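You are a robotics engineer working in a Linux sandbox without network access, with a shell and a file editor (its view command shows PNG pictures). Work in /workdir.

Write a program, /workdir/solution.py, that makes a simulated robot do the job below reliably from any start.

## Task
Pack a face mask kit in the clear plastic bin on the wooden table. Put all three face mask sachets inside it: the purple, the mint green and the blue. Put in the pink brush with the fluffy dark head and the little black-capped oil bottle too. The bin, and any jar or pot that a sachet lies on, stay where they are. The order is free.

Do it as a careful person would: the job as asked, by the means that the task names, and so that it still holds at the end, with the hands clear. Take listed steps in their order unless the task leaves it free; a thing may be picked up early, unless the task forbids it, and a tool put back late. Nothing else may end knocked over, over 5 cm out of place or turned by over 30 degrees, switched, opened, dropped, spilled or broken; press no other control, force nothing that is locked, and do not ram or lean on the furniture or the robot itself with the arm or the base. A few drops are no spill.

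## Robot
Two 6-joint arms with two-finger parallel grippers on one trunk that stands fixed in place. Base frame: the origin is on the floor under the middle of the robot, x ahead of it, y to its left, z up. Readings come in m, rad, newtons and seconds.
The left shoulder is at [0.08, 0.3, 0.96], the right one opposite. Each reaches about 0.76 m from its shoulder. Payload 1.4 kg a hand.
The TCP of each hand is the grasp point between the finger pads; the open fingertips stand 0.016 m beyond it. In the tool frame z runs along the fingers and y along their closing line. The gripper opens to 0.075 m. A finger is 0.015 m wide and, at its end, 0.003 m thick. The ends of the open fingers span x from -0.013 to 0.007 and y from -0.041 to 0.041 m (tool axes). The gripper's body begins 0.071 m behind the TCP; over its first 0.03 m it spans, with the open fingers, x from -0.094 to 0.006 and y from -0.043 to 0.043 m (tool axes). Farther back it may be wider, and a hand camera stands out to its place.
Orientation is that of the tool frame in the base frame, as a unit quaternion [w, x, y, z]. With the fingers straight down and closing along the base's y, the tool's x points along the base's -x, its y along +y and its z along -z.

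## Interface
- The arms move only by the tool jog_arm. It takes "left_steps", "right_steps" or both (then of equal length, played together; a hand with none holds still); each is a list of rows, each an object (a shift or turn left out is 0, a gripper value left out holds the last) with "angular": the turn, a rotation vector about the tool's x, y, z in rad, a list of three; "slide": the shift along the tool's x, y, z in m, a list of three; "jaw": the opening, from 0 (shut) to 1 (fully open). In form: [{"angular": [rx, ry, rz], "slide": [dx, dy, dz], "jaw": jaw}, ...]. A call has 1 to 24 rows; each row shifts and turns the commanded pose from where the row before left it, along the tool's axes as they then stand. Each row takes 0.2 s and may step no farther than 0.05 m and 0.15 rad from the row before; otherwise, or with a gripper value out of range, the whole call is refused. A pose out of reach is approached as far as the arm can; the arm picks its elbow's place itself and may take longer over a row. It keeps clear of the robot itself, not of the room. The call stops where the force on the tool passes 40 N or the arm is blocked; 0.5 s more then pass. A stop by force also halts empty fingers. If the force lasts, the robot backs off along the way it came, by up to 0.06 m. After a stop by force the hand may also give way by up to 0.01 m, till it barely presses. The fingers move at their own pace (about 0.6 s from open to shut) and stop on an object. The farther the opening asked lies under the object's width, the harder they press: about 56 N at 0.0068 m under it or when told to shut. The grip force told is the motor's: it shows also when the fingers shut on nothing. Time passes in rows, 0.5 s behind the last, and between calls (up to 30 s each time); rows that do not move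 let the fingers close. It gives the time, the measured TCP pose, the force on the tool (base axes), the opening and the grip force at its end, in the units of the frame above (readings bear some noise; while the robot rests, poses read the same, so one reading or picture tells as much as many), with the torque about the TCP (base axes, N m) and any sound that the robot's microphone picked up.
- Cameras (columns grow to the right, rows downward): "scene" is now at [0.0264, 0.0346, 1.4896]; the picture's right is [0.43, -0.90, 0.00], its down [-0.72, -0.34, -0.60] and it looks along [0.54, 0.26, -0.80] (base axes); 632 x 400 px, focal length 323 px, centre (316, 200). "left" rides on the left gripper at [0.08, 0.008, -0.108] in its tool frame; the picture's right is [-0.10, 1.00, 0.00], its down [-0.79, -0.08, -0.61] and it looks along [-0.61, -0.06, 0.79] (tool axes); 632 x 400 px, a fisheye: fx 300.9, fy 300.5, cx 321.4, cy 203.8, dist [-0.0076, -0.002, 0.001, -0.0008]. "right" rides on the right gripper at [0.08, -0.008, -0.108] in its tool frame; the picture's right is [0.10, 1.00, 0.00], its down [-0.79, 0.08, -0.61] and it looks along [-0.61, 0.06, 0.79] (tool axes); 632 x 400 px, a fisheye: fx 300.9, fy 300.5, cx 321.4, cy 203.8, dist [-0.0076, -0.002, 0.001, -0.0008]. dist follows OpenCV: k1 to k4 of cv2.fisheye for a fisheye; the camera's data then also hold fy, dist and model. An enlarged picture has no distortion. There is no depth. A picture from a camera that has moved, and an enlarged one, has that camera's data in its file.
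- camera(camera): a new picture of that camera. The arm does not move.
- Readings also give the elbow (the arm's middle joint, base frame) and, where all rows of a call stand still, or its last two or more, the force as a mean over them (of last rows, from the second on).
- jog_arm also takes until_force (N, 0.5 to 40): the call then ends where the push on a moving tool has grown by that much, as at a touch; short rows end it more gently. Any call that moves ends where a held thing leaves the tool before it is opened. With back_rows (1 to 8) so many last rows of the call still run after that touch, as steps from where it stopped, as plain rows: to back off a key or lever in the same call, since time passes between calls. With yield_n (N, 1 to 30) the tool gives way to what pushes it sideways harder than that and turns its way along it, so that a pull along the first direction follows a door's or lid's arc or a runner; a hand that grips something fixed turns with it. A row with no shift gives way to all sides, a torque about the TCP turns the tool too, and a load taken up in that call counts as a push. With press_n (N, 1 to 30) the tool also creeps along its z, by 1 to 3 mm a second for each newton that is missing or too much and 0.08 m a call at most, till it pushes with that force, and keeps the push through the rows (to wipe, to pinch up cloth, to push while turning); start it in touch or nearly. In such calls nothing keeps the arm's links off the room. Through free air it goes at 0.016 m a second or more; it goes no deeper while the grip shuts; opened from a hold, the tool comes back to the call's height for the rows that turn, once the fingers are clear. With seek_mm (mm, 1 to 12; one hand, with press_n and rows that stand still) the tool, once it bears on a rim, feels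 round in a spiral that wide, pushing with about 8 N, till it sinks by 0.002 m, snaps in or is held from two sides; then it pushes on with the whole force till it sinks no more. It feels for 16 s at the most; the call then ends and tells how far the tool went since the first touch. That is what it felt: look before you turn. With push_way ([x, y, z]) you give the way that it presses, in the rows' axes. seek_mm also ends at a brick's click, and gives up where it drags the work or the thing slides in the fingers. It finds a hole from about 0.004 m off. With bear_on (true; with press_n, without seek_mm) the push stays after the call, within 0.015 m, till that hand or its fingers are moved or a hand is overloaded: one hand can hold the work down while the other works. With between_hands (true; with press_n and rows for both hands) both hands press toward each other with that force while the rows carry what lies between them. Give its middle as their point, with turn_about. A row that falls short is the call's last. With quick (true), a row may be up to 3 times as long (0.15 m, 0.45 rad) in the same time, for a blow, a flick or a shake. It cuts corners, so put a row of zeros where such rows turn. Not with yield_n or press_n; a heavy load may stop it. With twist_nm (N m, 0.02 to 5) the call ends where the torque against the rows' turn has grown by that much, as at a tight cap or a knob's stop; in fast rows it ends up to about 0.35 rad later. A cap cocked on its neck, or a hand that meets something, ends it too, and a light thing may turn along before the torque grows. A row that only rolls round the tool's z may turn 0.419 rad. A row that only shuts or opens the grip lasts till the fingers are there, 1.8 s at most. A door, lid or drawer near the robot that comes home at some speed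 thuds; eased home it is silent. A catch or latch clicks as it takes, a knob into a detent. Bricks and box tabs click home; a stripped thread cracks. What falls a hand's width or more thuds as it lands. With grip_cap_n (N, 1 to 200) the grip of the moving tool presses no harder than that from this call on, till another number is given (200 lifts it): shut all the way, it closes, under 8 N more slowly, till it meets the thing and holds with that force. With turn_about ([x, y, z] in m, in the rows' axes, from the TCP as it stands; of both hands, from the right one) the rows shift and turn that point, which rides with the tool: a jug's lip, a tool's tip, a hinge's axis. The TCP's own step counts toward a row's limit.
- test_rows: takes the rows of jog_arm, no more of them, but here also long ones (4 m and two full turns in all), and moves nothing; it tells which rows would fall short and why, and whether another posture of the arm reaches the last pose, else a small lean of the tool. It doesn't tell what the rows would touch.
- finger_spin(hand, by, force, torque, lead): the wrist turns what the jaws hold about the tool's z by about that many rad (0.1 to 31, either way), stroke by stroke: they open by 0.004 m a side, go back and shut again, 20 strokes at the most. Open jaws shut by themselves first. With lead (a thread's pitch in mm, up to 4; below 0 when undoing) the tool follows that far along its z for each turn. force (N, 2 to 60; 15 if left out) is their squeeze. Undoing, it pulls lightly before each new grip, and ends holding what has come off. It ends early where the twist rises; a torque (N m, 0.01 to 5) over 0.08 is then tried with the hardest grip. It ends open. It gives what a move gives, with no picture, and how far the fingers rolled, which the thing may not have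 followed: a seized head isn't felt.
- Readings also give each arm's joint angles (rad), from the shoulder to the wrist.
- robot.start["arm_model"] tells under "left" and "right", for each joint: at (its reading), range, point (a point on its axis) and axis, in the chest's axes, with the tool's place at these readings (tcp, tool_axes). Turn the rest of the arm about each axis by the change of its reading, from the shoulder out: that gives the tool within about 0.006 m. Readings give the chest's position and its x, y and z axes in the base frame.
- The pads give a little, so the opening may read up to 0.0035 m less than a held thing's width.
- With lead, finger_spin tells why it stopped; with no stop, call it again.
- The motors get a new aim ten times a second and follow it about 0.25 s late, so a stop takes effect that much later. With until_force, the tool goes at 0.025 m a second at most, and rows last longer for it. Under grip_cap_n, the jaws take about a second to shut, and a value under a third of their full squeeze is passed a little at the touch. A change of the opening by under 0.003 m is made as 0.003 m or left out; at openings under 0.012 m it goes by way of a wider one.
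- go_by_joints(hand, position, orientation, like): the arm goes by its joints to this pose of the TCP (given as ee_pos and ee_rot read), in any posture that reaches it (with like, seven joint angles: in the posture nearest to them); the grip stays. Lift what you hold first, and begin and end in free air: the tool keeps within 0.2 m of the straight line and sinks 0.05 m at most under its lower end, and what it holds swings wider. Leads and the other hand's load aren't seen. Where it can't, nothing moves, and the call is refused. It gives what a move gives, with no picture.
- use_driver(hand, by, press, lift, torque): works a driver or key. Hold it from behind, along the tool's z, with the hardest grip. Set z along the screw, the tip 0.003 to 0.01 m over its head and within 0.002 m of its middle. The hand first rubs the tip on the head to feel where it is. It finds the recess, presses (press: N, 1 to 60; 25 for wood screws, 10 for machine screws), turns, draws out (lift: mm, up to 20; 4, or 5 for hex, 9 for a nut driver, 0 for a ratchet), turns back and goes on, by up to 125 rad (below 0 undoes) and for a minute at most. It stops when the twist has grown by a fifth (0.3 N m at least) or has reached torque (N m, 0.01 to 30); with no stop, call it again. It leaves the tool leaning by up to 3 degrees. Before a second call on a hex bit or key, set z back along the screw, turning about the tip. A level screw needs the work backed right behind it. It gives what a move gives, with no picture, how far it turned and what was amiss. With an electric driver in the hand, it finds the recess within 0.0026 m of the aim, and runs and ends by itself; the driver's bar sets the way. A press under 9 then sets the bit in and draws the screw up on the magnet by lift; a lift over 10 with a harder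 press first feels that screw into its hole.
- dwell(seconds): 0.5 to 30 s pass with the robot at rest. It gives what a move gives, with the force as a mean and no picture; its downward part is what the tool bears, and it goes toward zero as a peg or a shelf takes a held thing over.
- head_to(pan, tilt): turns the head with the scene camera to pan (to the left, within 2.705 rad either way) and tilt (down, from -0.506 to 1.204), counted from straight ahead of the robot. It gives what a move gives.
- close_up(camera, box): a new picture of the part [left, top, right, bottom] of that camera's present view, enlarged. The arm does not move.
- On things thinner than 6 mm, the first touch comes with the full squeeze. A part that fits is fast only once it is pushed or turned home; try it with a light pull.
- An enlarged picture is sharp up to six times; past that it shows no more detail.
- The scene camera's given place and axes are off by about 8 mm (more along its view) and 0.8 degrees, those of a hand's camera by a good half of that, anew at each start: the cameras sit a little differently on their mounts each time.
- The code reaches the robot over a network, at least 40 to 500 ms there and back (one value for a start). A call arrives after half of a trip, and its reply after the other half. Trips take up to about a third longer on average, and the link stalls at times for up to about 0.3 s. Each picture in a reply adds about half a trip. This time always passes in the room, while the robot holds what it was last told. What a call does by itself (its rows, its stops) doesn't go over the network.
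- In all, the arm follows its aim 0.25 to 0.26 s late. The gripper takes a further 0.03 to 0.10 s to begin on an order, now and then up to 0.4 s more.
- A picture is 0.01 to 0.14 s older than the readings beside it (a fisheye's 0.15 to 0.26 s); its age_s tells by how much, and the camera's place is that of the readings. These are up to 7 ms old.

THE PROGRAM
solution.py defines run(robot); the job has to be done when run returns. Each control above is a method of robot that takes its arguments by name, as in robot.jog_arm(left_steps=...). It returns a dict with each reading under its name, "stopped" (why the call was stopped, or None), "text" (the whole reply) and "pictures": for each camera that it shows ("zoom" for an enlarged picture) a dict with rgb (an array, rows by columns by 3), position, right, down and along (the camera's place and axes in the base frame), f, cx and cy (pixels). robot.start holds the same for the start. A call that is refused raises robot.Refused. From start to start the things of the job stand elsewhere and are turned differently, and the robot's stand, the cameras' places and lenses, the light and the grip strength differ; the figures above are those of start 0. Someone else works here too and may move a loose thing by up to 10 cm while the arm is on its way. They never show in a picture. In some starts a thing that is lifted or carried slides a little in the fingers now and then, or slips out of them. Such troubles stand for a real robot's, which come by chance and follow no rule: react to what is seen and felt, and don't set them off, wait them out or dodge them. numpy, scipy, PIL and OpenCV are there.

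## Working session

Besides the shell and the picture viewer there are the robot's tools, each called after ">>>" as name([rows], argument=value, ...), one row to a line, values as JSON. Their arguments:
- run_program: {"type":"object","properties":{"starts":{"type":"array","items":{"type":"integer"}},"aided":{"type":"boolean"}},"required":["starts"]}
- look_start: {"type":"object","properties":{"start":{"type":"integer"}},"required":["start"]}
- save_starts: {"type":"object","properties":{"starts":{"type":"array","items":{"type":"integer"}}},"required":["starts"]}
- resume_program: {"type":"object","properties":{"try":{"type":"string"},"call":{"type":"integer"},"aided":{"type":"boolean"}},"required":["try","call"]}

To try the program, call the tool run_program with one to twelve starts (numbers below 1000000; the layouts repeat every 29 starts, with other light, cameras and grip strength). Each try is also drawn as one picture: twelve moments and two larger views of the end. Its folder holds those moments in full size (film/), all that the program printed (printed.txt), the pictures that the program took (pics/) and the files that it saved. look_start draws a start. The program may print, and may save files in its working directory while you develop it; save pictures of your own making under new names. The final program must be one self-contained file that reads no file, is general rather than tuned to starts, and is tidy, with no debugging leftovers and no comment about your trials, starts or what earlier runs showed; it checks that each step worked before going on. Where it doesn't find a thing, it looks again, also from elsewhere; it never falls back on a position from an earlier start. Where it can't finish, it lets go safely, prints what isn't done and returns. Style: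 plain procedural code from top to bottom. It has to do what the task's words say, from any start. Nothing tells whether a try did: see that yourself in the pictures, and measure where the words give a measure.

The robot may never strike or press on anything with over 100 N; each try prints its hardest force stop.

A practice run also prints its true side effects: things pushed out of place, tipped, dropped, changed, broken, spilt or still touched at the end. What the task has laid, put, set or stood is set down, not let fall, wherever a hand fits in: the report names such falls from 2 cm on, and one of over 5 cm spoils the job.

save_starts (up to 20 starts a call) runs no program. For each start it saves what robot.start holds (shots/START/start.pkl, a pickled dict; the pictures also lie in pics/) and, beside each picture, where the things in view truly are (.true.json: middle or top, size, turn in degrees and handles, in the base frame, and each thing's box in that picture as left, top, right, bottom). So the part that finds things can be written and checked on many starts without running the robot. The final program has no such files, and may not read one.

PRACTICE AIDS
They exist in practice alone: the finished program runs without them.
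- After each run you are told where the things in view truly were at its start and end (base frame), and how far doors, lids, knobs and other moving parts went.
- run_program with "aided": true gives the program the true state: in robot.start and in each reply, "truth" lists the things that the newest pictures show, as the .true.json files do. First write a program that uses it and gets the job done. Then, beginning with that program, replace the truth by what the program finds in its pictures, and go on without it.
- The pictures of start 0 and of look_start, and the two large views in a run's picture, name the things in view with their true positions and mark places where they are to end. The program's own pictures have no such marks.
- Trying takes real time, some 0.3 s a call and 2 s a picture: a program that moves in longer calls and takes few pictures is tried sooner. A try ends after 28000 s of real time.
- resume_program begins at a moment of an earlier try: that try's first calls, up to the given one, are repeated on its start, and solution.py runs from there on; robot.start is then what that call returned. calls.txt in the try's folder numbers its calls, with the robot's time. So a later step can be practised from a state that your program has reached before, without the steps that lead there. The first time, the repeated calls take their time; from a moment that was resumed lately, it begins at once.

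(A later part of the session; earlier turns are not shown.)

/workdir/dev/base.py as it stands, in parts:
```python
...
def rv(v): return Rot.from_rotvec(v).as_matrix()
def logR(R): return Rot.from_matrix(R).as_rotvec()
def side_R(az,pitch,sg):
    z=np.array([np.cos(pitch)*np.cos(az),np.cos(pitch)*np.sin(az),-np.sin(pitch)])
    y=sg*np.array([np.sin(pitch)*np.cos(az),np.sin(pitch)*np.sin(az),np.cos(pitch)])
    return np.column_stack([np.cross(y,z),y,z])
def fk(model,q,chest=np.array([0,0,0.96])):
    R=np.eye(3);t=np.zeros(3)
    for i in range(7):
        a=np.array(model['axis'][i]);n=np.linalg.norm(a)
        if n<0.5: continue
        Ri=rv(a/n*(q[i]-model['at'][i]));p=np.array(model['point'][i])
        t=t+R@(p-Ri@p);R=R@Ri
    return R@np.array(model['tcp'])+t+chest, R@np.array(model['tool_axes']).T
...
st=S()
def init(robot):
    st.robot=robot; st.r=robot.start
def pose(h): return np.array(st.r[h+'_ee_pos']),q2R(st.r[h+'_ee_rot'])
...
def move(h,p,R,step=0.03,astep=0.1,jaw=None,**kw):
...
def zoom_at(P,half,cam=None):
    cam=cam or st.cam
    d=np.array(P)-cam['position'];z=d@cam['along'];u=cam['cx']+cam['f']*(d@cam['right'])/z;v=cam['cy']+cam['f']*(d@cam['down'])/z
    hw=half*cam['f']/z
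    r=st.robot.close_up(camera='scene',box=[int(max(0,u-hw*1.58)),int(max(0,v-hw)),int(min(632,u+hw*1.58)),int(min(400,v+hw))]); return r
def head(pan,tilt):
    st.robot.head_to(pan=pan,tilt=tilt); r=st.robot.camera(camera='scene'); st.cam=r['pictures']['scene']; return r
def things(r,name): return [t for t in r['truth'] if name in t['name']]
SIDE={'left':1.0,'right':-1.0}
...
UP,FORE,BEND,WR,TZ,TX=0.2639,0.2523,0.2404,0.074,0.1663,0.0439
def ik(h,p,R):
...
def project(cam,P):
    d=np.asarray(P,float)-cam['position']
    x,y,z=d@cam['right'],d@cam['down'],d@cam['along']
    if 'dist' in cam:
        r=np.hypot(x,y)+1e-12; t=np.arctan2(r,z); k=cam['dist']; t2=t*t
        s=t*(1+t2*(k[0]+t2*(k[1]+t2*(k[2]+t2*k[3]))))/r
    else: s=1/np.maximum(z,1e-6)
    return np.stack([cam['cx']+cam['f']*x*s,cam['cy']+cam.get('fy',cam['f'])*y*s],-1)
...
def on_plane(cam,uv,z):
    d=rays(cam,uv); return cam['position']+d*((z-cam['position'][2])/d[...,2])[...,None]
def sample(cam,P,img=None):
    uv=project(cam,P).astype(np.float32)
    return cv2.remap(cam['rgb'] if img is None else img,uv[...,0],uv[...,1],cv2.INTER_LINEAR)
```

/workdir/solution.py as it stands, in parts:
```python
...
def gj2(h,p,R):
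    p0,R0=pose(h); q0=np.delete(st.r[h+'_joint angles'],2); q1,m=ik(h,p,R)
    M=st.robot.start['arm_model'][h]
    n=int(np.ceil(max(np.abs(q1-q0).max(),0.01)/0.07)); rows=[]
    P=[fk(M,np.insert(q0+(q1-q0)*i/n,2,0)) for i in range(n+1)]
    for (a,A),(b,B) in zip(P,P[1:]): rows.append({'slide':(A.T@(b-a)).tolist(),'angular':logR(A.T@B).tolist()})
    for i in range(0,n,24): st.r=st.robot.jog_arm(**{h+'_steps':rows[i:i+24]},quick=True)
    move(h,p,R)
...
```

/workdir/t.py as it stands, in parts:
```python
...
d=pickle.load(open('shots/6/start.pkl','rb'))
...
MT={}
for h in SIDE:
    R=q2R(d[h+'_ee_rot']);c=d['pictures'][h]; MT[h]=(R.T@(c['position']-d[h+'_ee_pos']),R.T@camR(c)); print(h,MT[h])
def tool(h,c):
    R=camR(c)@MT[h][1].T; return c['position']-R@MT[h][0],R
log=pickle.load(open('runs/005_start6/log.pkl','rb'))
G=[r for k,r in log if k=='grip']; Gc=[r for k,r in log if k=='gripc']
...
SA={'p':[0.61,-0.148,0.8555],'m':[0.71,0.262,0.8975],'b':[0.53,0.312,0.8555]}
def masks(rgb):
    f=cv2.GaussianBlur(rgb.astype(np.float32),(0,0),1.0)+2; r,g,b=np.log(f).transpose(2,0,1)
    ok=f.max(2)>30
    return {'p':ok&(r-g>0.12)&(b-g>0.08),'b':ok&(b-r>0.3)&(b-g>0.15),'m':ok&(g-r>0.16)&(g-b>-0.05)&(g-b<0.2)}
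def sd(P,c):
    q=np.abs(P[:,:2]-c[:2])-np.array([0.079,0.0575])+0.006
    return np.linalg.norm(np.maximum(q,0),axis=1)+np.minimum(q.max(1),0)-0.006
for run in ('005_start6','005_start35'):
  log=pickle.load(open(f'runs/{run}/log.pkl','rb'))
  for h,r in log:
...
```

View /workdir/m.png

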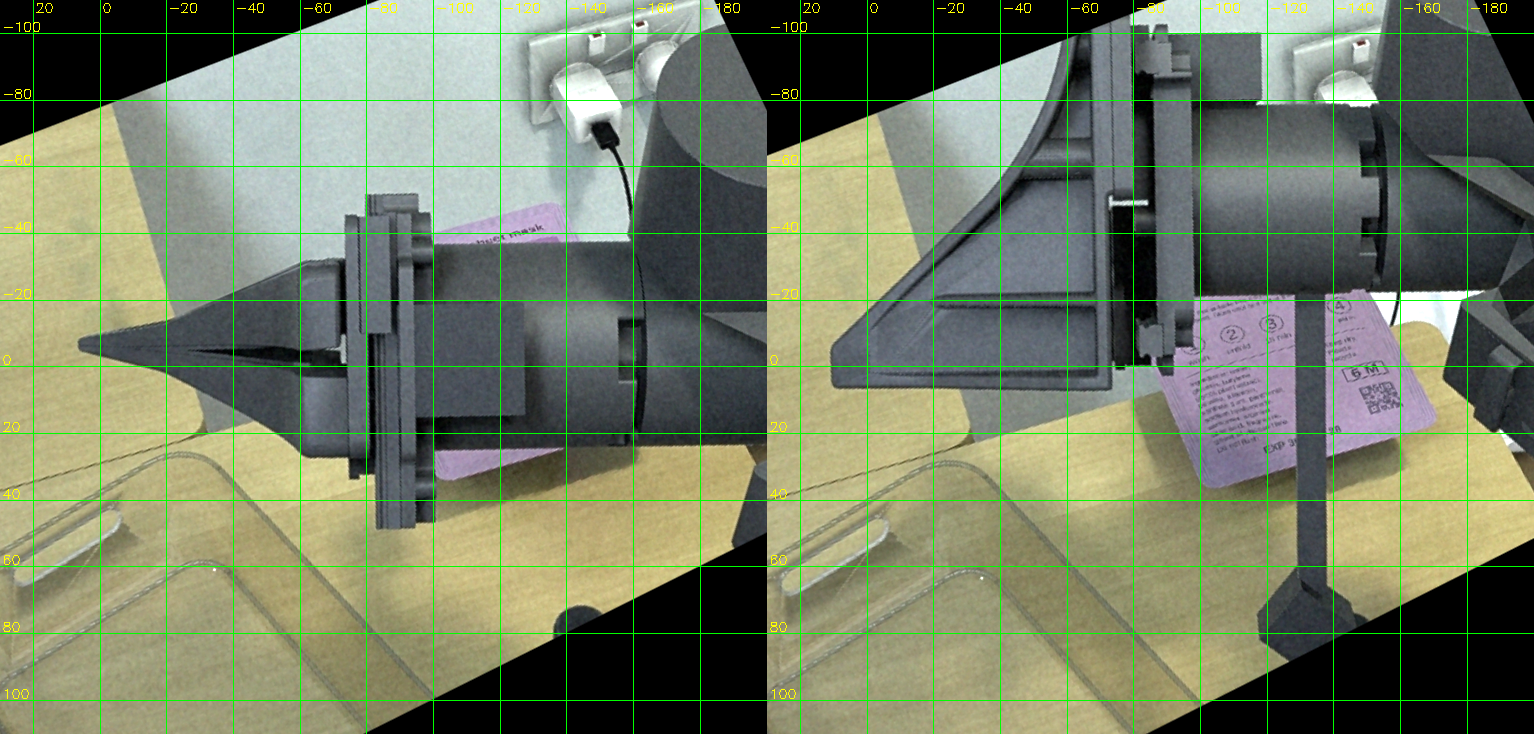

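```bash
cd /workdir; cat > t2.py <<'E'
exec(open('t.py').read().split("log=pickle.load")[0].replace("print(h,MT[h])","pass"))
exec("SA="+open('t.py').read().split("SA=")[1].split("for run in")[0])
def fk6(h,q): return fk(d['arm_model'][h],np.insert(q,2,0))
for run in ('005_start6','005_start35'):
  log=pickle.load(open(f'runs/{run}/log.pkl','rb'))
  for H in ('left',):
    D=[]
    for h,r in log:
        if h!=H: continue
        c=r['pictures'][h]; M=masks(c['rgb']); p,R=tool(h,c); pts={}
        for k in ('p' if h=='right' else 'mb'):
            m=cv2.morphologyEx(M[k].astype(np.uint8),cv2.MORPH_OPEN,np.ones((3,3)))
            cs=cv2.findContours(m,cv2.RETR_EXTERNAL,cv2.CHAIN_APPROX_NONE)[0]
            if not cs: continue
            cc=max(cs,key=cv2.contourArea)
            if cv2.contourArea(cc)>3000: pts[k]=cc[::3,0].astype(float)
        D.append((c,p,R,ik(h,p,R)[0],pts))
    def corr(x,q,p,R):
        a,A=fk6(H,q); b,B=fk6(H,q+x[:6]+x[18:24]*(q-np.array([0,.466,1.63,1.045,1.57,0]))); Q=rv(x[12:15])@B@A.T
        return np.array([0.4,0.3,0.885])+rv(x[12:15])@(p+b-a-[0.4,0.3,0.885])+x[15:18],Q@R
    for name,act in (('joints+mount',list(range(12))),('base+mount',list(range(6,18))),('j+m+base',list(range(18))),('j+m+gain',list(range(12))+list(range(18,24)))):
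      sig=np.array([.06]*6+[.004]*3+[.008]*3+[.06]*3+[.01]*3+[.05]*6)
      def res(y):
        x=np.zeros(24);x[act]=y*sig[act];o=[]
        for c,p,R,q,pts in D:
            p2,R2=corr(x,q,p,R); C=R2@rv(x[9:12])@MT[H][1]
            c2=dict(c,position=p2+R2@(MT[H][0]+x[6:9]),right=C[:,0],down=C[:,1],along=C[:,2])
            o+=[sd(on_plane(c2,u,SA[k][2]-0.001),np.array(SA[k]))+0.0004 for k,u in pts.items()]
        return np.concatenate(o+[y*0.001])
      s=least_squares(res,np.zeros(len(act)),loss='soft_l1',f_scale=0.003); s=least_squares(res,s.x,loss='cauchy',f_scale=0.001)
      x=np.zeros(24);x[act]=s.x*sig[act]
      print(run,name,'res %.2f'%(np.median(np.abs(s.fun))*1e3),'dq',np.degrees(x[:6]).round(1),'mount',(x[6:9]*1e3).round(1),np.degrees(x[9:12]).round(1),'base',np.degrees(x[12:15]).round(1),(x[15:18]*1e3).round(0),'gain',x[18:].round(3))
      print('   home err',((corr(x,np.array([0,.466,1.63,1.045,1.57,0]),np.array([0.397,0.3,0.885]),np.eye(3))[0]-[0.397,0.3,0.885])*1e3).round(0), [((corr(x,q,p,R)[0]-p)*1e3).round(0).tolist() for c,p,R,q,pts in D[:4]])
E
python3 t2.py
```

```text
005_start6 joints+mount res 1.81 dq [ 0.3  2.  -3.   5.1  0.5 -0.6] mount [-4.6 -0.8 12.3] [ 0.1 -0.2  0. ] base [0. 0. 0.] [0. 0. 0.] gain [0. 0. 0. 0. 0. 0.]
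   home err [-8.  0.  4.] [[-4.0, -0.0, -6.0], [-6.0, 0.0, -1.0], [-5.0, -2.0, -9.0], [-7.0, -1.0, -2.0]]
005_start6 base+mount res 1.91 dq [0. 0. 0. 0. 0. 0.] mount [-1.8  3.2 18.2] [ 0.2 -0.3  1.6] base [-0.7  5.   1.1] [-17.  -5.  13.] gain [0. 0. 0. 0. 0. 0.]
   home err [-17.  -5.  13.] [[-5.0, 1.0, -5.0], [-7.0, -2.0, 7.0], [-5.0, 1.0, -5.0], [-9.0, -3.0, 8.0]]
005_start6 j+m+base res 0.99 dq [-0.2  3.   0.7  4.4 -0.6 -0.6] mount [-2.6 -0.2  6.3] [-0.2 -1.   0. ] base [ 0.5 -3.1  0.1] [21. -1. 15.] gain [0. 0. 0. 0. 0. 0.]
   home err [-5. -1.  0.] [[9.0, 4.0, -11.0], [-2.0, 0.0, -11.0], [1.0, -4.0, -13.0], [-3.0, -5.0, -11.0]]
005_start6 j+m+gain res 1.27 dq [-0.3  3.2 -6.3  8.3 -0.6 -1.1] mount [-3.4  0.1 20.7] [-0.  -0.6  0. ] base [0. 0. 0.] [0. 0. 0.] gain [ 0.023  0.008  0.018 -0.032  0.012 -0.001]
   home err [-5.  1. 11.] [[-3.0, -3.0, -1.0], [-6.0, 1.0, 6.0], [-7.0, 2.0, -2.0], [-8.0, 0.0, 5.0]]
005_start35 joints+mount res 1.57 dq [ 0.2  1.9 -3.   5.2  0.4 -1.1] mount [ 2.1 -1.  10.2] [-0.4 -0.1  0. ] base [0. 0. 0.] [0. 0. 0.] gain [0. 0. 0. 0. 0. 0.]
   home err [-8.  1.  4.] [[-4.0, 1.0, -5.0], [-7.0, 1.0, -1.0], [-6.0, -1.0, -9.0], [-8.0, -1.0, -2.0]]
005_start35 base+mount res 1.73 dq [0. 0. 0. 0. 0. 0.] mount [ 3.1  6.1 16.4] [-0.2  0.1  2.3] base [-1.   5.1  1.2] [-18.  -4.  14.] gain [0. 0. 0. 0. 0. 0.]
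   home err [-18.  -4.  14.] [[-6.0, 3.0, -4.0], [-7.0, -0.0, 8.0], [-6.0, 3.0, -5.0], [-9.0, -1.0, 8.0]]
005_start35 j+m+base res 0.86 dq [-0.2  3.6  0.2  4.6 -0.6 -1. ] mount [ 3.1 -0.3  3.4] [-0.7 -0.6  0. ] base [ 0.4 -3.4  0.1] [19. -0. 17.] gain [0. 0. 0. 0. 0. 0.]
   home err [-5.  0.  0.] [[8.0, 5.0, -11.0], [-3.0, 2.0, -10.0], [-0.0, -2.0, -13.0], [-3.0, -3.0, -11.0]]
005_start35 j+m+gain res 1.06 dq [-0.4  3.2 -5.9  7.8 -0.6 -1.5] mount [ 2.8 -0.2 15.5] [-0.6 -0.4  0. ] base [0. 0. 0.] [0. 0. 0.] gain [ 0.017  0.003  0.015 -0.027  0.014 -0.002]
   home err [-5.  2.  9.] [[-2.0, -0.0, -2.0], [-6.0, 1.0, 3.0], [-7.0, 2.0, -5.0], [-7.0, 1.0, 3.0]]
```

```bash
cd /workdir; cat > t3.py <<'E'
exec(open('dev/base.py').read())
import json
W=500; im=np.full((700,1400,3),255,np.uint8)
def xy(c,o): return (int(o+350+c[0]*380),int(350-c[1]*380))
for s in range(32):
    d=pickle.load(open(f'shots/{s}/start.pkl','rb')); c=d['pictures']['scene']
    T=json.load(open(f'shots/{s}/pics/000_scene.true.json'))['things']
    S=sorted([t['centre'] for t in T if 'sachet' in t['name']],key=lambda c:c[1])
    f=np.log(cv2.GaussianBlur(c['rgb'].astype(np.float32),(0,0),1.2)+1); ch=np.dstack([f[...,0]-f[...,1],f[...,2]-f[...,1],f[...,1]])
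    g=np.stack(np.meshgrid(np.linspace(-.05,.05,7),np.linspace(-.035,.035,7),[0]),-1).reshape(7,7,3)
    p=np.array(S[0]); tab=np.median(sample(c,p+[-0.2,-0.07,-0.055]+g*.6,ch).reshape(-1,3),0)
    wall=np.median(ch[5:40,300:500].reshape(-1,3),0)
    o=[('tab',tab,(0,160,200)),('wall',wall,(128,128,128))]
    for nm,off,col in(('p',[0,0,0],(200,0,200)),('b',[-0.08,0.46,0],(255,0,0)),('m',[0.1,0.41,0.042],(0,200,0))):
        v=sample(c,p+off+g,ch).reshape(-1,3); v=v[v[:,2]>tab[2]-0.4]
        if len(v)>20: o.append((nm,np.median(v,0),col))
    for nm,v,col in o:
        cv2.circle(im,xy(v,0),3,col,-1); cv2.circle(im,xy(v-tab+[0.17,-0.5,0],700),3,col,-1)
    if s<10: print(s,' '.join(f'{nm} {v[0]:.2f},{v[1]:.2f},{np.exp(v[2]):.0f}' for nm,v,_ in o))
for o in(0,700):
  for v in np.arange(-.8,.81,.2):
    cv2.line(im,xy((v,-.9),o),xy((v,.9),o),(200,200,200));cv2.line(im,xy((-.9,v),o),xy((.9,v),o),(200,200,200))
cv2.imwrite('m.png',cv2.resize(im,None,fx=.7,fy=.7,interpolation=cv2.INTER_AREA))
E
python3 t3.py
```

```text
0 tab 0.10,-0.37,90 wall -0.03,-0.01,151 p 0.14,0.20,74 b -0.14,0.22,78
1 tab 0.08,-0.36,72 wall -0.05,0.01,125 p 0.12,0.23,59 b -0.16,0.24,62 m -0.19,0.01,85
2 tab 0.11,-0.40,76 wall -0.05,0.01,112 p 0.11,0.21,66 b -0.14,0.21,70 m -0.17,-0.01,105
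3 tab 0.11,-0.37,63 wall -0.03,0.02,73 p 0.16,0.22,52 m -0.15,-0.00,73
4 tab -0.02,-0.10,53 wall -0.08,0.02,118 p 0.10,0.23,61 b -0.20,0.23,43 m -0.22,0.03,77
5 tab 0.07,-0.35,66 wall -0.06,0.02,118 p 0.11,0.24,53 b -0.17,0.25,58
6 tab 0.06,-0.39,77 wall -0.08,-0.01,108 p 0.10,0.20,67 m -0.21,-0.00,91
7 tab 0.11,-0.39,63 wall -0.03,-0.01,124 p 0.15,0.21,55 b -0.13,0.22,58 m -0.16,-0.01,75
8 tab 0.07,-0.40,73 wall -0.07,0.01,90 p 0.11,0.19,59 b -0.18,0.22,61
9 tab 0.06,-0.35,66 wall -0.08,0.02,87 p 0.10,0.24,55 b -0.18,0.25,58
```

View /workdir/m.png

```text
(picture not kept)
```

```bash
cd /workdir; cat > dev/vis0.py <<'E'
from scipy.optimize import least_squares
TABLE=0.8
WOOD=np.array([0.09,-0.38])
TINTS={'purple':np.array([0.125,0.215]),'blue':np.array([-0.165,0.23]),'mint':np.array([-0.18,0.0])}
def chroma(cam,blur=1.2):
    f=np.log(cv2.GaussianBlur(cam['rgb'].astype(np.float32),(0,0),blur)+1)
    return np.dstack([f[...,0]-f[...,1],f[...,2]-f[...,1]]),np.exp(f[...,1])
def wood_tint(cam):
    c,l=chroma(cam); m=(np.abs(c[...,0]-0.1)<0.15)&(c[...,1]<-0.25)&(c[...,1]>-0.8)&(l>25)
    return np.median(c[m],0) if m.sum()>2000 else WOOD
def rect_outline(hx,hy,r,step):
    P=[];N=[]
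    for k in range(4):
        a,b=(hx,hy) if k%2==0 else (hy,hx); c,s=[(1,0),(0,1),(-1,0),(0,-1)][k]
        t=np.linspace(-(b-r),b-r,int(2*(b-r)/step)+1)
        P.append(np.column_stack([a*c-t*s,a*s+t*c])); N.append(np.tile([c,s],(len(t),1)))
    return np.vstack(P),np.vstack(N).astype(float)
def placed(P,x,y,yaw,z):
    c,s=np.cos(yaw),np.sin(yaw)
    return np.column_stack([x+c*P[:,0]-s*P[:,1],y+s*P[:,0]+c*P[:,1],z+(P[:,2] if P.shape[1]>2 else 0*P[:,0])])
OUT,OUTN=rect_outline(0.079,0.0575,0.012,0.005)
def find_edges(cam,P,P2,reach,inside,free=None):
    """P outline points, P2 points a little outward; inside: map 0..1"""
    uv=project(cam,P); o=project(cam,P2)-uv
    t=np.gradient(uv,axis=0); bad=np.linalg.norm(t,axis=1)>2.0*np.median(np.linalg.norm(t,axis=1))
    t=project(cam,P+np.cross([0,0,1],P2-P))-uv; t/=np.linalg.norm(t,axis=1,keepdims=True)+1e-9
    n=np.column_stack([t[:,1],-t[:,0]]); n*=np.sign((n*o).sum(1))[:,None]
    s=np.arange(-reach-4,reach+4.01,0.5)
    def prof(img):
        return sum(cv2.remap(img,*[(uv[:,None,k]+s*n[:,None,k]+w*t[:,None,k]).astype(np.float32) for k in (0,1)],cv2.INTER_LINEAR) for w in(-2,-1,0,1,2))/5
    rgb=prof(cam['rgb'].astype(np.float32)); ins=prof(inside)
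    k=np.array([-1,-2,-3,-3,-2,0,2,3,3,2,1],np.float32)/11
    g=np.linalg.norm(cv2.filter2D(rgb,-1,k[None]),axis=2)
    i=np.arange(8,len(s)-8); sc=g[:,i]*np.clip(ins[:,i-7]-ins[:,i+7],0,1)
    j=i[sc.argmax(1)]; r=np.arange(len(P)); ok=(ins[r,j-7]-ins[r,j+7])>0.35
    for _ in range(3):
        j=np.clip(j+np.argmax([g[r,j-1],g[r,j],g[r,j+1]],0)-1,2,len(s)-3)
    a,b,c=g[r,j-1],g[r,j],g[r,j+1]; off=s[j]+0.5*np.clip(0.5*(a-c)/np.minimum(a-2*b+c,-1e-6),-1,1)
    hit=uv+off[:,None]*n; H,W=inside.shape
    ok&=(hit[:,0]>5)&(hit[:,0]<W-6)&(hit[:,1]>5)&(hit[:,1]<H-6)
    if free is not None:
        h=np.clip(np.rint(hit).astype(int),0,[W-1,H-1]); ok&=free[h[:,1],h[:,0]]>0
    return hit,n,ok
def tint_map(cam,name,wood,gain=1.0):
    c,l=chroma(cam); c=c-wood+WOOD
    others=[v for k,v in TINTS.items() if k!=name]+[np.array([-0.06,0.01]),WOOD]
    d=np.linalg.norm(c-TINTS[name],axis=2); e=np.min([np.linalg.norm(c-v,axis=2) for v in others],0)
    return (np.clip(0.5+(e-d)/0.08,0,1)*np.clip((0.25-d)/0.05,0,1)*(l>18)).astype(np.float32)
E
cat > t4.py <<'E'
exec(open('dev/base.py').read());exec(open('dev/vis0.py').read())
out=[]
for run in ('005_start6','005_start35'):
  log=pickle.load(open(f'runs/{run}/log.pkl','rb'))
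  for h,r in [log[0],log[1],log[2],log[13],log[16],log[21],log[23]]:
    c=list(r['pictures'].values())[0]; w=wood_tint(c); ch,l=chroma(c,2)
    M=np.dstack([tint_map(c,k,w) for k in('blue','mint','purple')])
    print(run,h,w.round(2),[(k,(np.median(ch[M[...,i]>0.5],0)-w+WOOD).round(2).tolist()) for i,k in enumerate(('blue','mint','purple')) if (M[...,i]>0.5).sum()>1500])
    out.append(cv2.resize(np.clip(c['rgb'][...,::-1]*0.8+M*150,0,255).astype(np.uint8),(395,250)))
out+= [out[0]*0]*2
cv2.imwrite('m.png',np.vstack([np.hstack(out[i*4:i*4+4]) for i in range(4)]))
E
python3 t4.py
```

```text
005_start6 scene [ 0.04 -0.3 ] []
005_start6 z [ 0.05 -0.33] [('purple', [0.15, 0.15])]
005_start6 z [ 0.03 -0.28] [('blue', [-0.13, 0.13]), ('mint', [-0.15, -0.1])]
005_start6 right [ 0.07 -0.35] [('purple', [0.17, 0.15])]
005_start6 right [ 0.06 -0.3 ] [('purple', [0.16, 0.12])]
005_start6 left [ 0.04 -0.31] [('blue', [-0.14, 0.17]), ('mint', [-0.16, -0.07])]
005_start6 left [ 0.04 -0.29] [('blue', [-0.13, 0.13]), ('mint', [-0.14, 0.08])]
005_start35 scene [ 0.04 -0.29] [('blue', [-0.13, 0.15]), ('purple', [0.15, 0.12])]
005_start35 z [ 0.05 -0.32] [('purple', [0.15, 0.15])]
005_start35 z [ 0.03 -0.27] [('blue', [-0.15, 0.12]), ('mint', [-0.15, -0.09])]
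005_start35 right [ 0.1  -0.38] [('purple', [0.17, 0.14])]
005_start35 right [ 0.09 -0.33] [('purple', [0.16, 0.1])]
005_start35 left [ 0.04 -0.29] [('blue', [-0.14, 0.17]), ('mint', [-0.16, -0.07])]
005_start35 left [ 0.04 -0.28] [('blue', [-0.13, 0.13]), ('mint', [-0.14, -0.0])]
```

View /workdir/m.png

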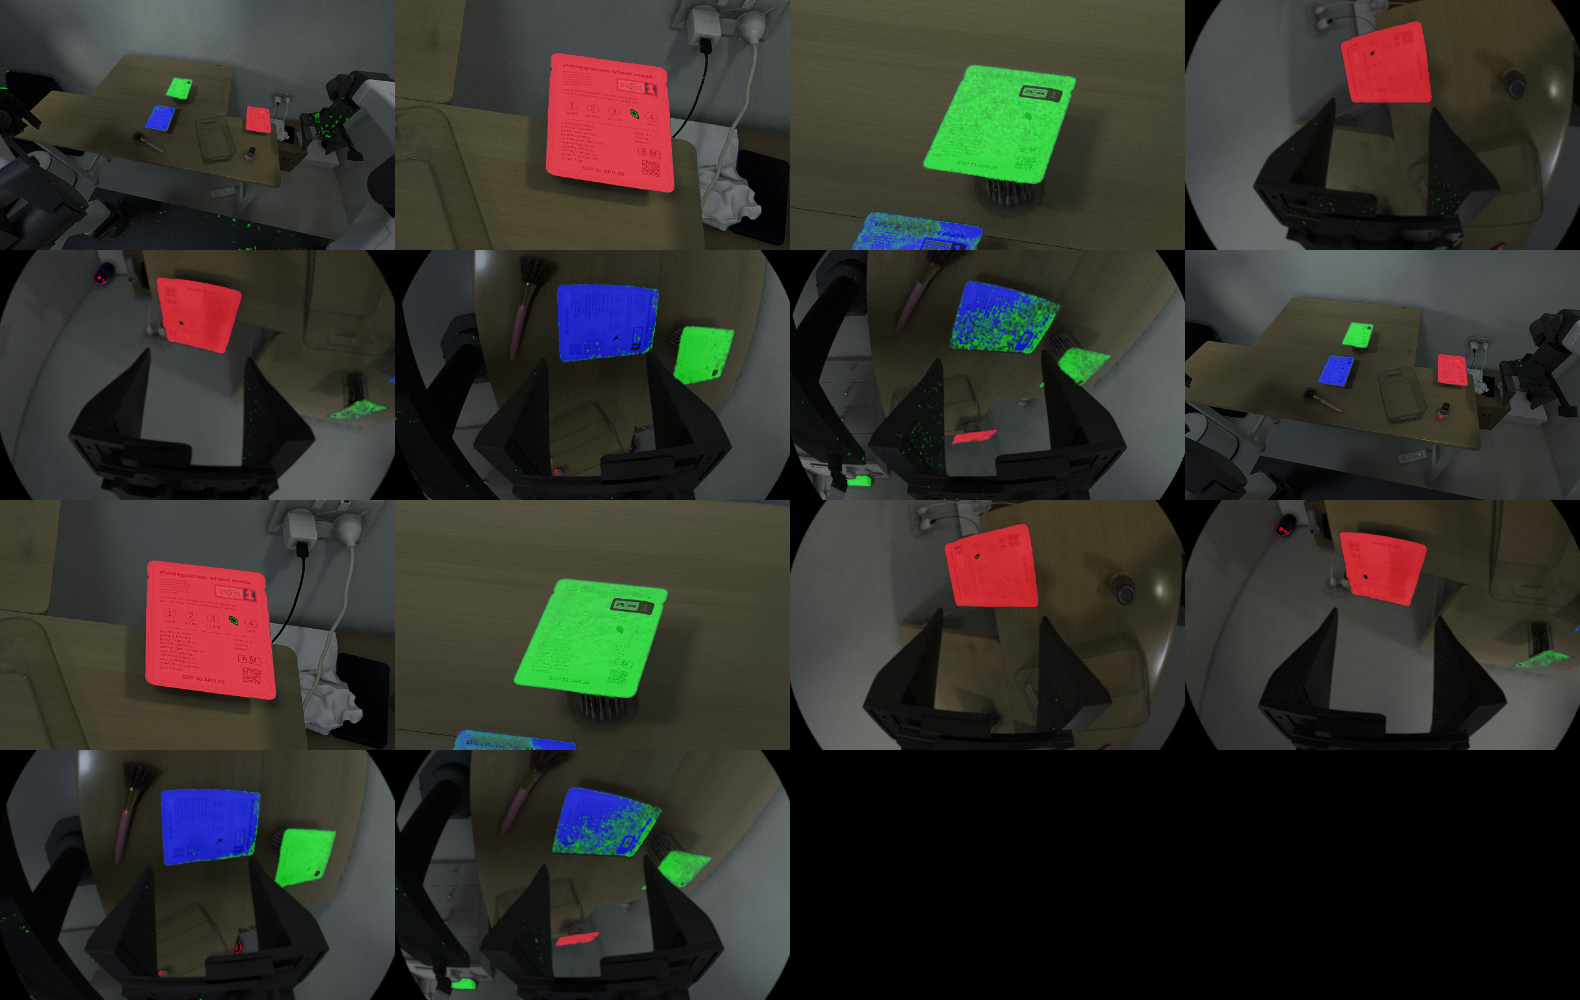

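```bash
cd /workdir; python3 - <<'E'
s=open('dev/vis0.py').read()
s=s.replace("""def wood_tint(cam):
    c,l=chroma(cam); m=(np.abs(c[...,0]-0.1)<0.15)&(c[...,1]<-0.25)&(c[...,1]>-0.8)&(l>25)
    return np.median(c[m],0) if m.sum()>2000 else WOOD
""","""GREY=np.array([-0.06,0.01])
def cast_of(cam):
    c,l=chroma(cam,2); m=(np.abs(c-GREY).max(2)<0.09)&(l>20)
    return np.median(c[m],0)-GREY if m.sum()>5000 else np.zeros(2)
""").replace("def tint_map(cam,name,wood,gain=1.0):","def tint_map(cam,name,cast):").replace("c=c-wood+WOOD","c=c-cast").replace("[np.array([-0.06,0.01]),WOOD]","[GREY,WOOD,np.array([0.0,-0.2])]")
s+='''
def moved(cam,t,w,about=None):
    Q=rv(w); about=cam['position'] if about is None else about
    return dict(cam,position=about+t+Q@(cam['position']-about),**{a:Q@cam[a] for a in('right','down','along')})
def fkq(h,q):
    s=SIDE[h]; q=np.asarray(q,float); az=-s*q[...,0]; a=s*(q[...,4]-np.pi/2); roll=-s*q[...,5]
    th=q[...,1]+q[...,2]+q[...,3]; fo=q[...,1]+q[...,2]-BEND
    er=np.stack([np.cos(az),np.sin(az),0*az],-1); el=np.stack([-np.sin(az),np.cos(az),0*az],-1); ez=np.array([0,0,1.])
    def d(t): return np.sin(t)[...,None]*er+np.cos(t)[...,None]*ez
    wrist=np.array([0.06,0.3*s,0.96])+0.02*er+UP*d(q[...,1])+FORE*d(fo)
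    z=np.cos(a)[...,None]*d(th)+np.sin(a)[...,None]*el; b=d(th+np.pi/2)
    x=np.cos(roll)[...,None]*b+np.sin(roll)[...,None]*np.cross(z,b)
    return wrist+WR*d(th)+TZ*z+TX*x,np.stack([x,np.cross(z,x),z],-1)
def joints(h): return np.delete(st.r[h+'_joint angles'],2)
def play(h,P,R,**kw):
    rows=[{'slide':(A.T@(b-a)).tolist(),'angular':logR(A.T@B).tolist()} for a,A,b,B in zip(P,R,P[1:],R[1:])]
    for i in range(0,len(rows),24):
        st.r=st.robot.jog_arm(**{h+'_steps':rows[i:i+24]},**kw)
        if st.r['stopped']: break
def swing(h,q1,floor=0.93):
    q0=joints(h); s=np.linspace(0,1,200)[:,None]
    for b in np.arange(0,0.8,0.05):
        P,R=fkq(h,q0+(q1-q0)*s-b*np.sin(np.pi*s)*np.array([0,1,0,0,0,0]))
        low=(P[:,None]+np.einsum('nij,kj->nki',R,HAND))[...,2].min(1)
        if low.min()>=min(floor,low[0],low[-1])-0.003: break
    L=np.r_[0,np.cumsum(np.maximum(np.linalg.norm(np.diff(P,axis=0),axis=1)/0.04,np.linalg.norm(logR(R[:-1].transpose(0,2,1)@R[1:]),axis=1)/0.12))]
    i=np.searchsorted(L,np.linspace(0,L[-1],int(np.ceil(L[-1]))+1)).clip(0,199); play(h,P[i],R[i])
HAND=np.array([[0,s*0.04,0.016] for s in(1,-1)]+[[x,s*0.066,-0.06] for s in(1,-1) for x in(0.007,-0.1)]+[[0.095,0,-0.12],[-0.044,0,-0.24]]+[[-0.044,s*0.05,-0.2] for s in(1,-1)])
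'''
open('dev/vis0.py','w').write(s)
E
cat dev/base.py dev/vis0.py > solution.py; cat >> solution.py <<'E'
def run(robot):
    init(robot); log=[('start',robot.start)]
    for h in('left','right'):
        p,R=pose(h); move(h,p+[0,0,0.1],R)
    PARK={'left':np.array([-1.3,-0.3,2.0,0.6,1.57,0]),'right':np.array([-0.5,-0.3,2.0,0.6,1.57,0])}
    for h in PARK: swing(h,PARK[h])
    log.append(('scene',head(0.25,0.92)))
    T=[np.array(t['centre']) for t in things(log[1][1],'sachet')]; T.sort(key=lambda c:c[1])
    for t in T: log.append(('z',zoom_at(t,0.11)))
    for n in('bin','brush','bottle'): log.append((n,zoom_at(things(log[1][1],n)[0]['centre'],0.13 if n!='bottle' else 0.08)))
    rng=np.random.default_rng(1)
    for h in ('right','left'):
        Q=[]
        while len(Q)<14:
            t=T[0] if h=='right' else T[[1,2,1,2,0][len(Q)%5]]
            if h=='left' and t is T[0] and t[1]<-0.12: t=T[2]
            pit=rng.uniform(0.25,0.6) if len(Q)%3==0 else rng.uniform(0.6,1.57)
            R=side_R(rng.uniform(-1.3,1.3),pit,1)@rv([0,0,rng.choice([0,np.pi])+rng.uniform(-.3,.3) if len(Q)%3==0 else rng.uniform(-3.14,3.14)])
            look=R@rv([0,0,0])@np.array([-0.3,rng.uniform(-.5,.5),0.95]); look/=np.linalg.norm(look)
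            if look[2]>-0.55: continue
            p=t-look*rng.uniform(0.22,0.3)-R@[0.08,0,-0.108]
            q,m=ik(h,p,R)
            if (p+HAND@R.T)[:,2].min()<0.935 or m<0.1: continue
            Q.append(q)
        while Q:
            q=Q.pop(int(np.argmin([np.abs(q-joints(h)).max() for q in Q])))
            swing(h,q); st.r=robot.dwell(seconds=0.5); log.append((h,dict(robot.camera(camera=h),**{k:v for k,v in st.r.items() if k.startswith(h)})))
        swing(h,PARK[h])
    pickle.dump(log,open('log.pkl','wb'))
E
python3 - <<'E'
exec(open('/workdir/solution.py').read())
q=np.array([.3,.2,1.5,.4,1.2,.7])
for h in SIDE: print(ik(h,*fkq(h,q)))
print(fkq('left',[-1.3,-0.3,2.0,0.6,1.57,0])[0],fkq('right',[-0.5,-0.3,2.0,0.6,1.57,0])[0])
E
```

```text
(array([0.3, 0.2, 1.5, 0.4, 1.2, 0.7]), array(1.136))
(array([0.3, 0.2, 1.5, 0.4, 1.2, 0.7]), array(1.136))
[0.1518 0.6302 1.0473] [ 0.3608 -0.4642  1.0473]
```

>>> run_program(starts=[1,2,6], aided=true)

```text
start 1: the program ran to its end; ended at 135 s after 99 calls; force stops 0; side effects: none; picture: runs/006_start1/film.png
truly, at the start (base frame, m): face mask sachet middle [0.61, -0.039, 0.855], turned -90.0 degrees; clear organiser bin middle [0.627, 0.15, 0.837], turned -3.0 degrees; face mask sachet middle [0.71, 0.371, 0.897], turned -90.0 degrees; face mask sachet middle [0.53, 0.421, 0.855], turned -90.0 degrees; makeup brush middle [0.408, 0.496, 0.816], turned -60.0 degrees; oil dropper bottle middle [0.42, -0.009, 0.84], turned -90.0 degrees; lid middle [0.53, 0.421, 0.848], turned -90.0 degrees; face cream jar middle [0.53, 0.421, 0.825], turned -90.0 degrees; lid middle [0.42, -0.009, 0.874], turned -90.0 degrees; cotton bud pot middle [0.71, 0.371, 0.847], turned -90.0 degrees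; clay mask jar middle [0.61, -0.039, 0.825], turned -90.0 degrees
truly, at the end (base frame, m): face mask sachet middle [0.61, -0.039, 0.855], turned -90.0 degrees; clear organiser bin middle [0.627, 0.15, 0.837], turned -3.0 degrees; face mask sachet middle [0.71, 0.371, 0.897], turned -90.0 degrees; face mask sachet middle [0.53, 0.421, 0.855], turned -90.0 degrees; makeup brush middle [0.408, 0.496, 0.816], turned -60.0 degrees; oil dropper bottle middle [0.42, -0.009, 0.84], turned -90.0 degrees
truly, parts that move: dial turns from 0 (shut) to 355 (open) degrees: 0 at the start, 0 to 0 on the way, 0 at the end

start 2: the program ran to its end; ended at 130 s after 98 calls; force stops 0; side effects: none; picture: runs/006_start2/film.png
truly, at the start (base frame, m): face mask sachet middle [0.56, -0.234, 0.855], turned -90.0 degrees; clear organiser bin middle [0.395, -0.036, 0.837], turned -94.0 degrees; face mask sachet middle [0.66, 0.176, 0.897], turned -90.0 degrees; face mask sachet middle [0.48, 0.226, 0.855], turned -90.0 degrees; makeup brush middle [0.358, 0.131, 0.816], turned -178.0 degrees; oil dropper bottle middle [0.37, -0.204, 0.84], turned -90.0 degrees; lid middle [0.37, -0.204, 0.874], turned -90.0 degrees; lid middle [0.48, 0.226, 0.848], turned -90.0 degrees; face cream jar middle [0.48, 0.226, 0.825], turned -90.0 degrees; lid middle [0.56, -0.234, 0.848], turned -90.0 degrees; clay mask jar middle [0.56, -0.234, 0.825], turned -90.0 degrees; cotton bud pot middle [0.66, 0.176, 0.847], turned -90.0 degrees
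truly, at the end (base frame, m): face mask sachet middle [0.56, -0.234, 0.855], turned -90.0 degrees; clear organiser bin middle [0.395, -0.036, 0.837], turned -94.0 degrees; face mask sachet middle [0.66, 0.176, 0.897], turned -90.0 degrees; face mask sachet middle [0.48, 0.226, 0.855], turned -90.0 degrees; makeup brush middle [0.358, 0.131, 0.816], turned -178.0 degrees; oil dropper bottle middle [0.37, -0.204, 0.84], turned -90.0 degrees; lid middle [0.37, -0.204, 0.874], turned -90.0 degrees; clay mask jar middle [0.56, -0.234, 0.825], turned -90.0 degrees

start 6: the program ran to its end; ended at 132 s after 99 calls; force stops 0; side effects: none; picture: runs/006_start6/film.png
truly, at the start (base frame, m): face mask sachet middle [0.61, -0.148, 0.855], turned -90.0 degrees; clear organiser bin middle [0.461, 0.042, 0.837], turned -69.0 degrees; face mask sachet middle [0.71, 0.262, 0.897], turned -90.0 degrees; face mask sachet middle [0.53, 0.312, 0.855], turned -90.0 degrees; makeup brush middle [0.401, 0.329, 0.816], turned 72.0 degrees; oil dropper bottle middle [0.42, -0.118, 0.84], turned -90.0 degrees; lid middle [0.53, 0.312, 0.848], turned -90.0 degrees; face cream jar middle [0.53, 0.312, 0.825], turned -90.0 degrees; lid middle [0.42, -0.118, 0.874], turned -90.0 degrees; lid middle [0.61, -0.148, 0.848], turned -90.0 degrees; clay mask jar middle [0.61, -0.148, 0.825], turned -90.0 degrees; cotton bud pot middle [0.71, 0.262, 0.847], turned -90.0 degrees
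truly, at the end (base frame, m): face mask sachet middle [0.61, -0.148, 0.855], turned -90.0 degrees; clear organiser bin middle [0.461, 0.042, 0.837], turned -69.0 degrees; face mask sachet middle [0.71, 0.262, 0.897], turned -90.0 degrees; face mask sachet middle [0.53, 0.312, 0.855], turned -90.0 degrees; makeup brush middle [0.401, 0.329, 0.816], turned 72.0 degrees; oil dropper bottle middle [0.42, -0.118, 0.84], turned -90.0 degrees; lid middle [0.42, -0.118, 0.874], turned -90.0 degrees
```

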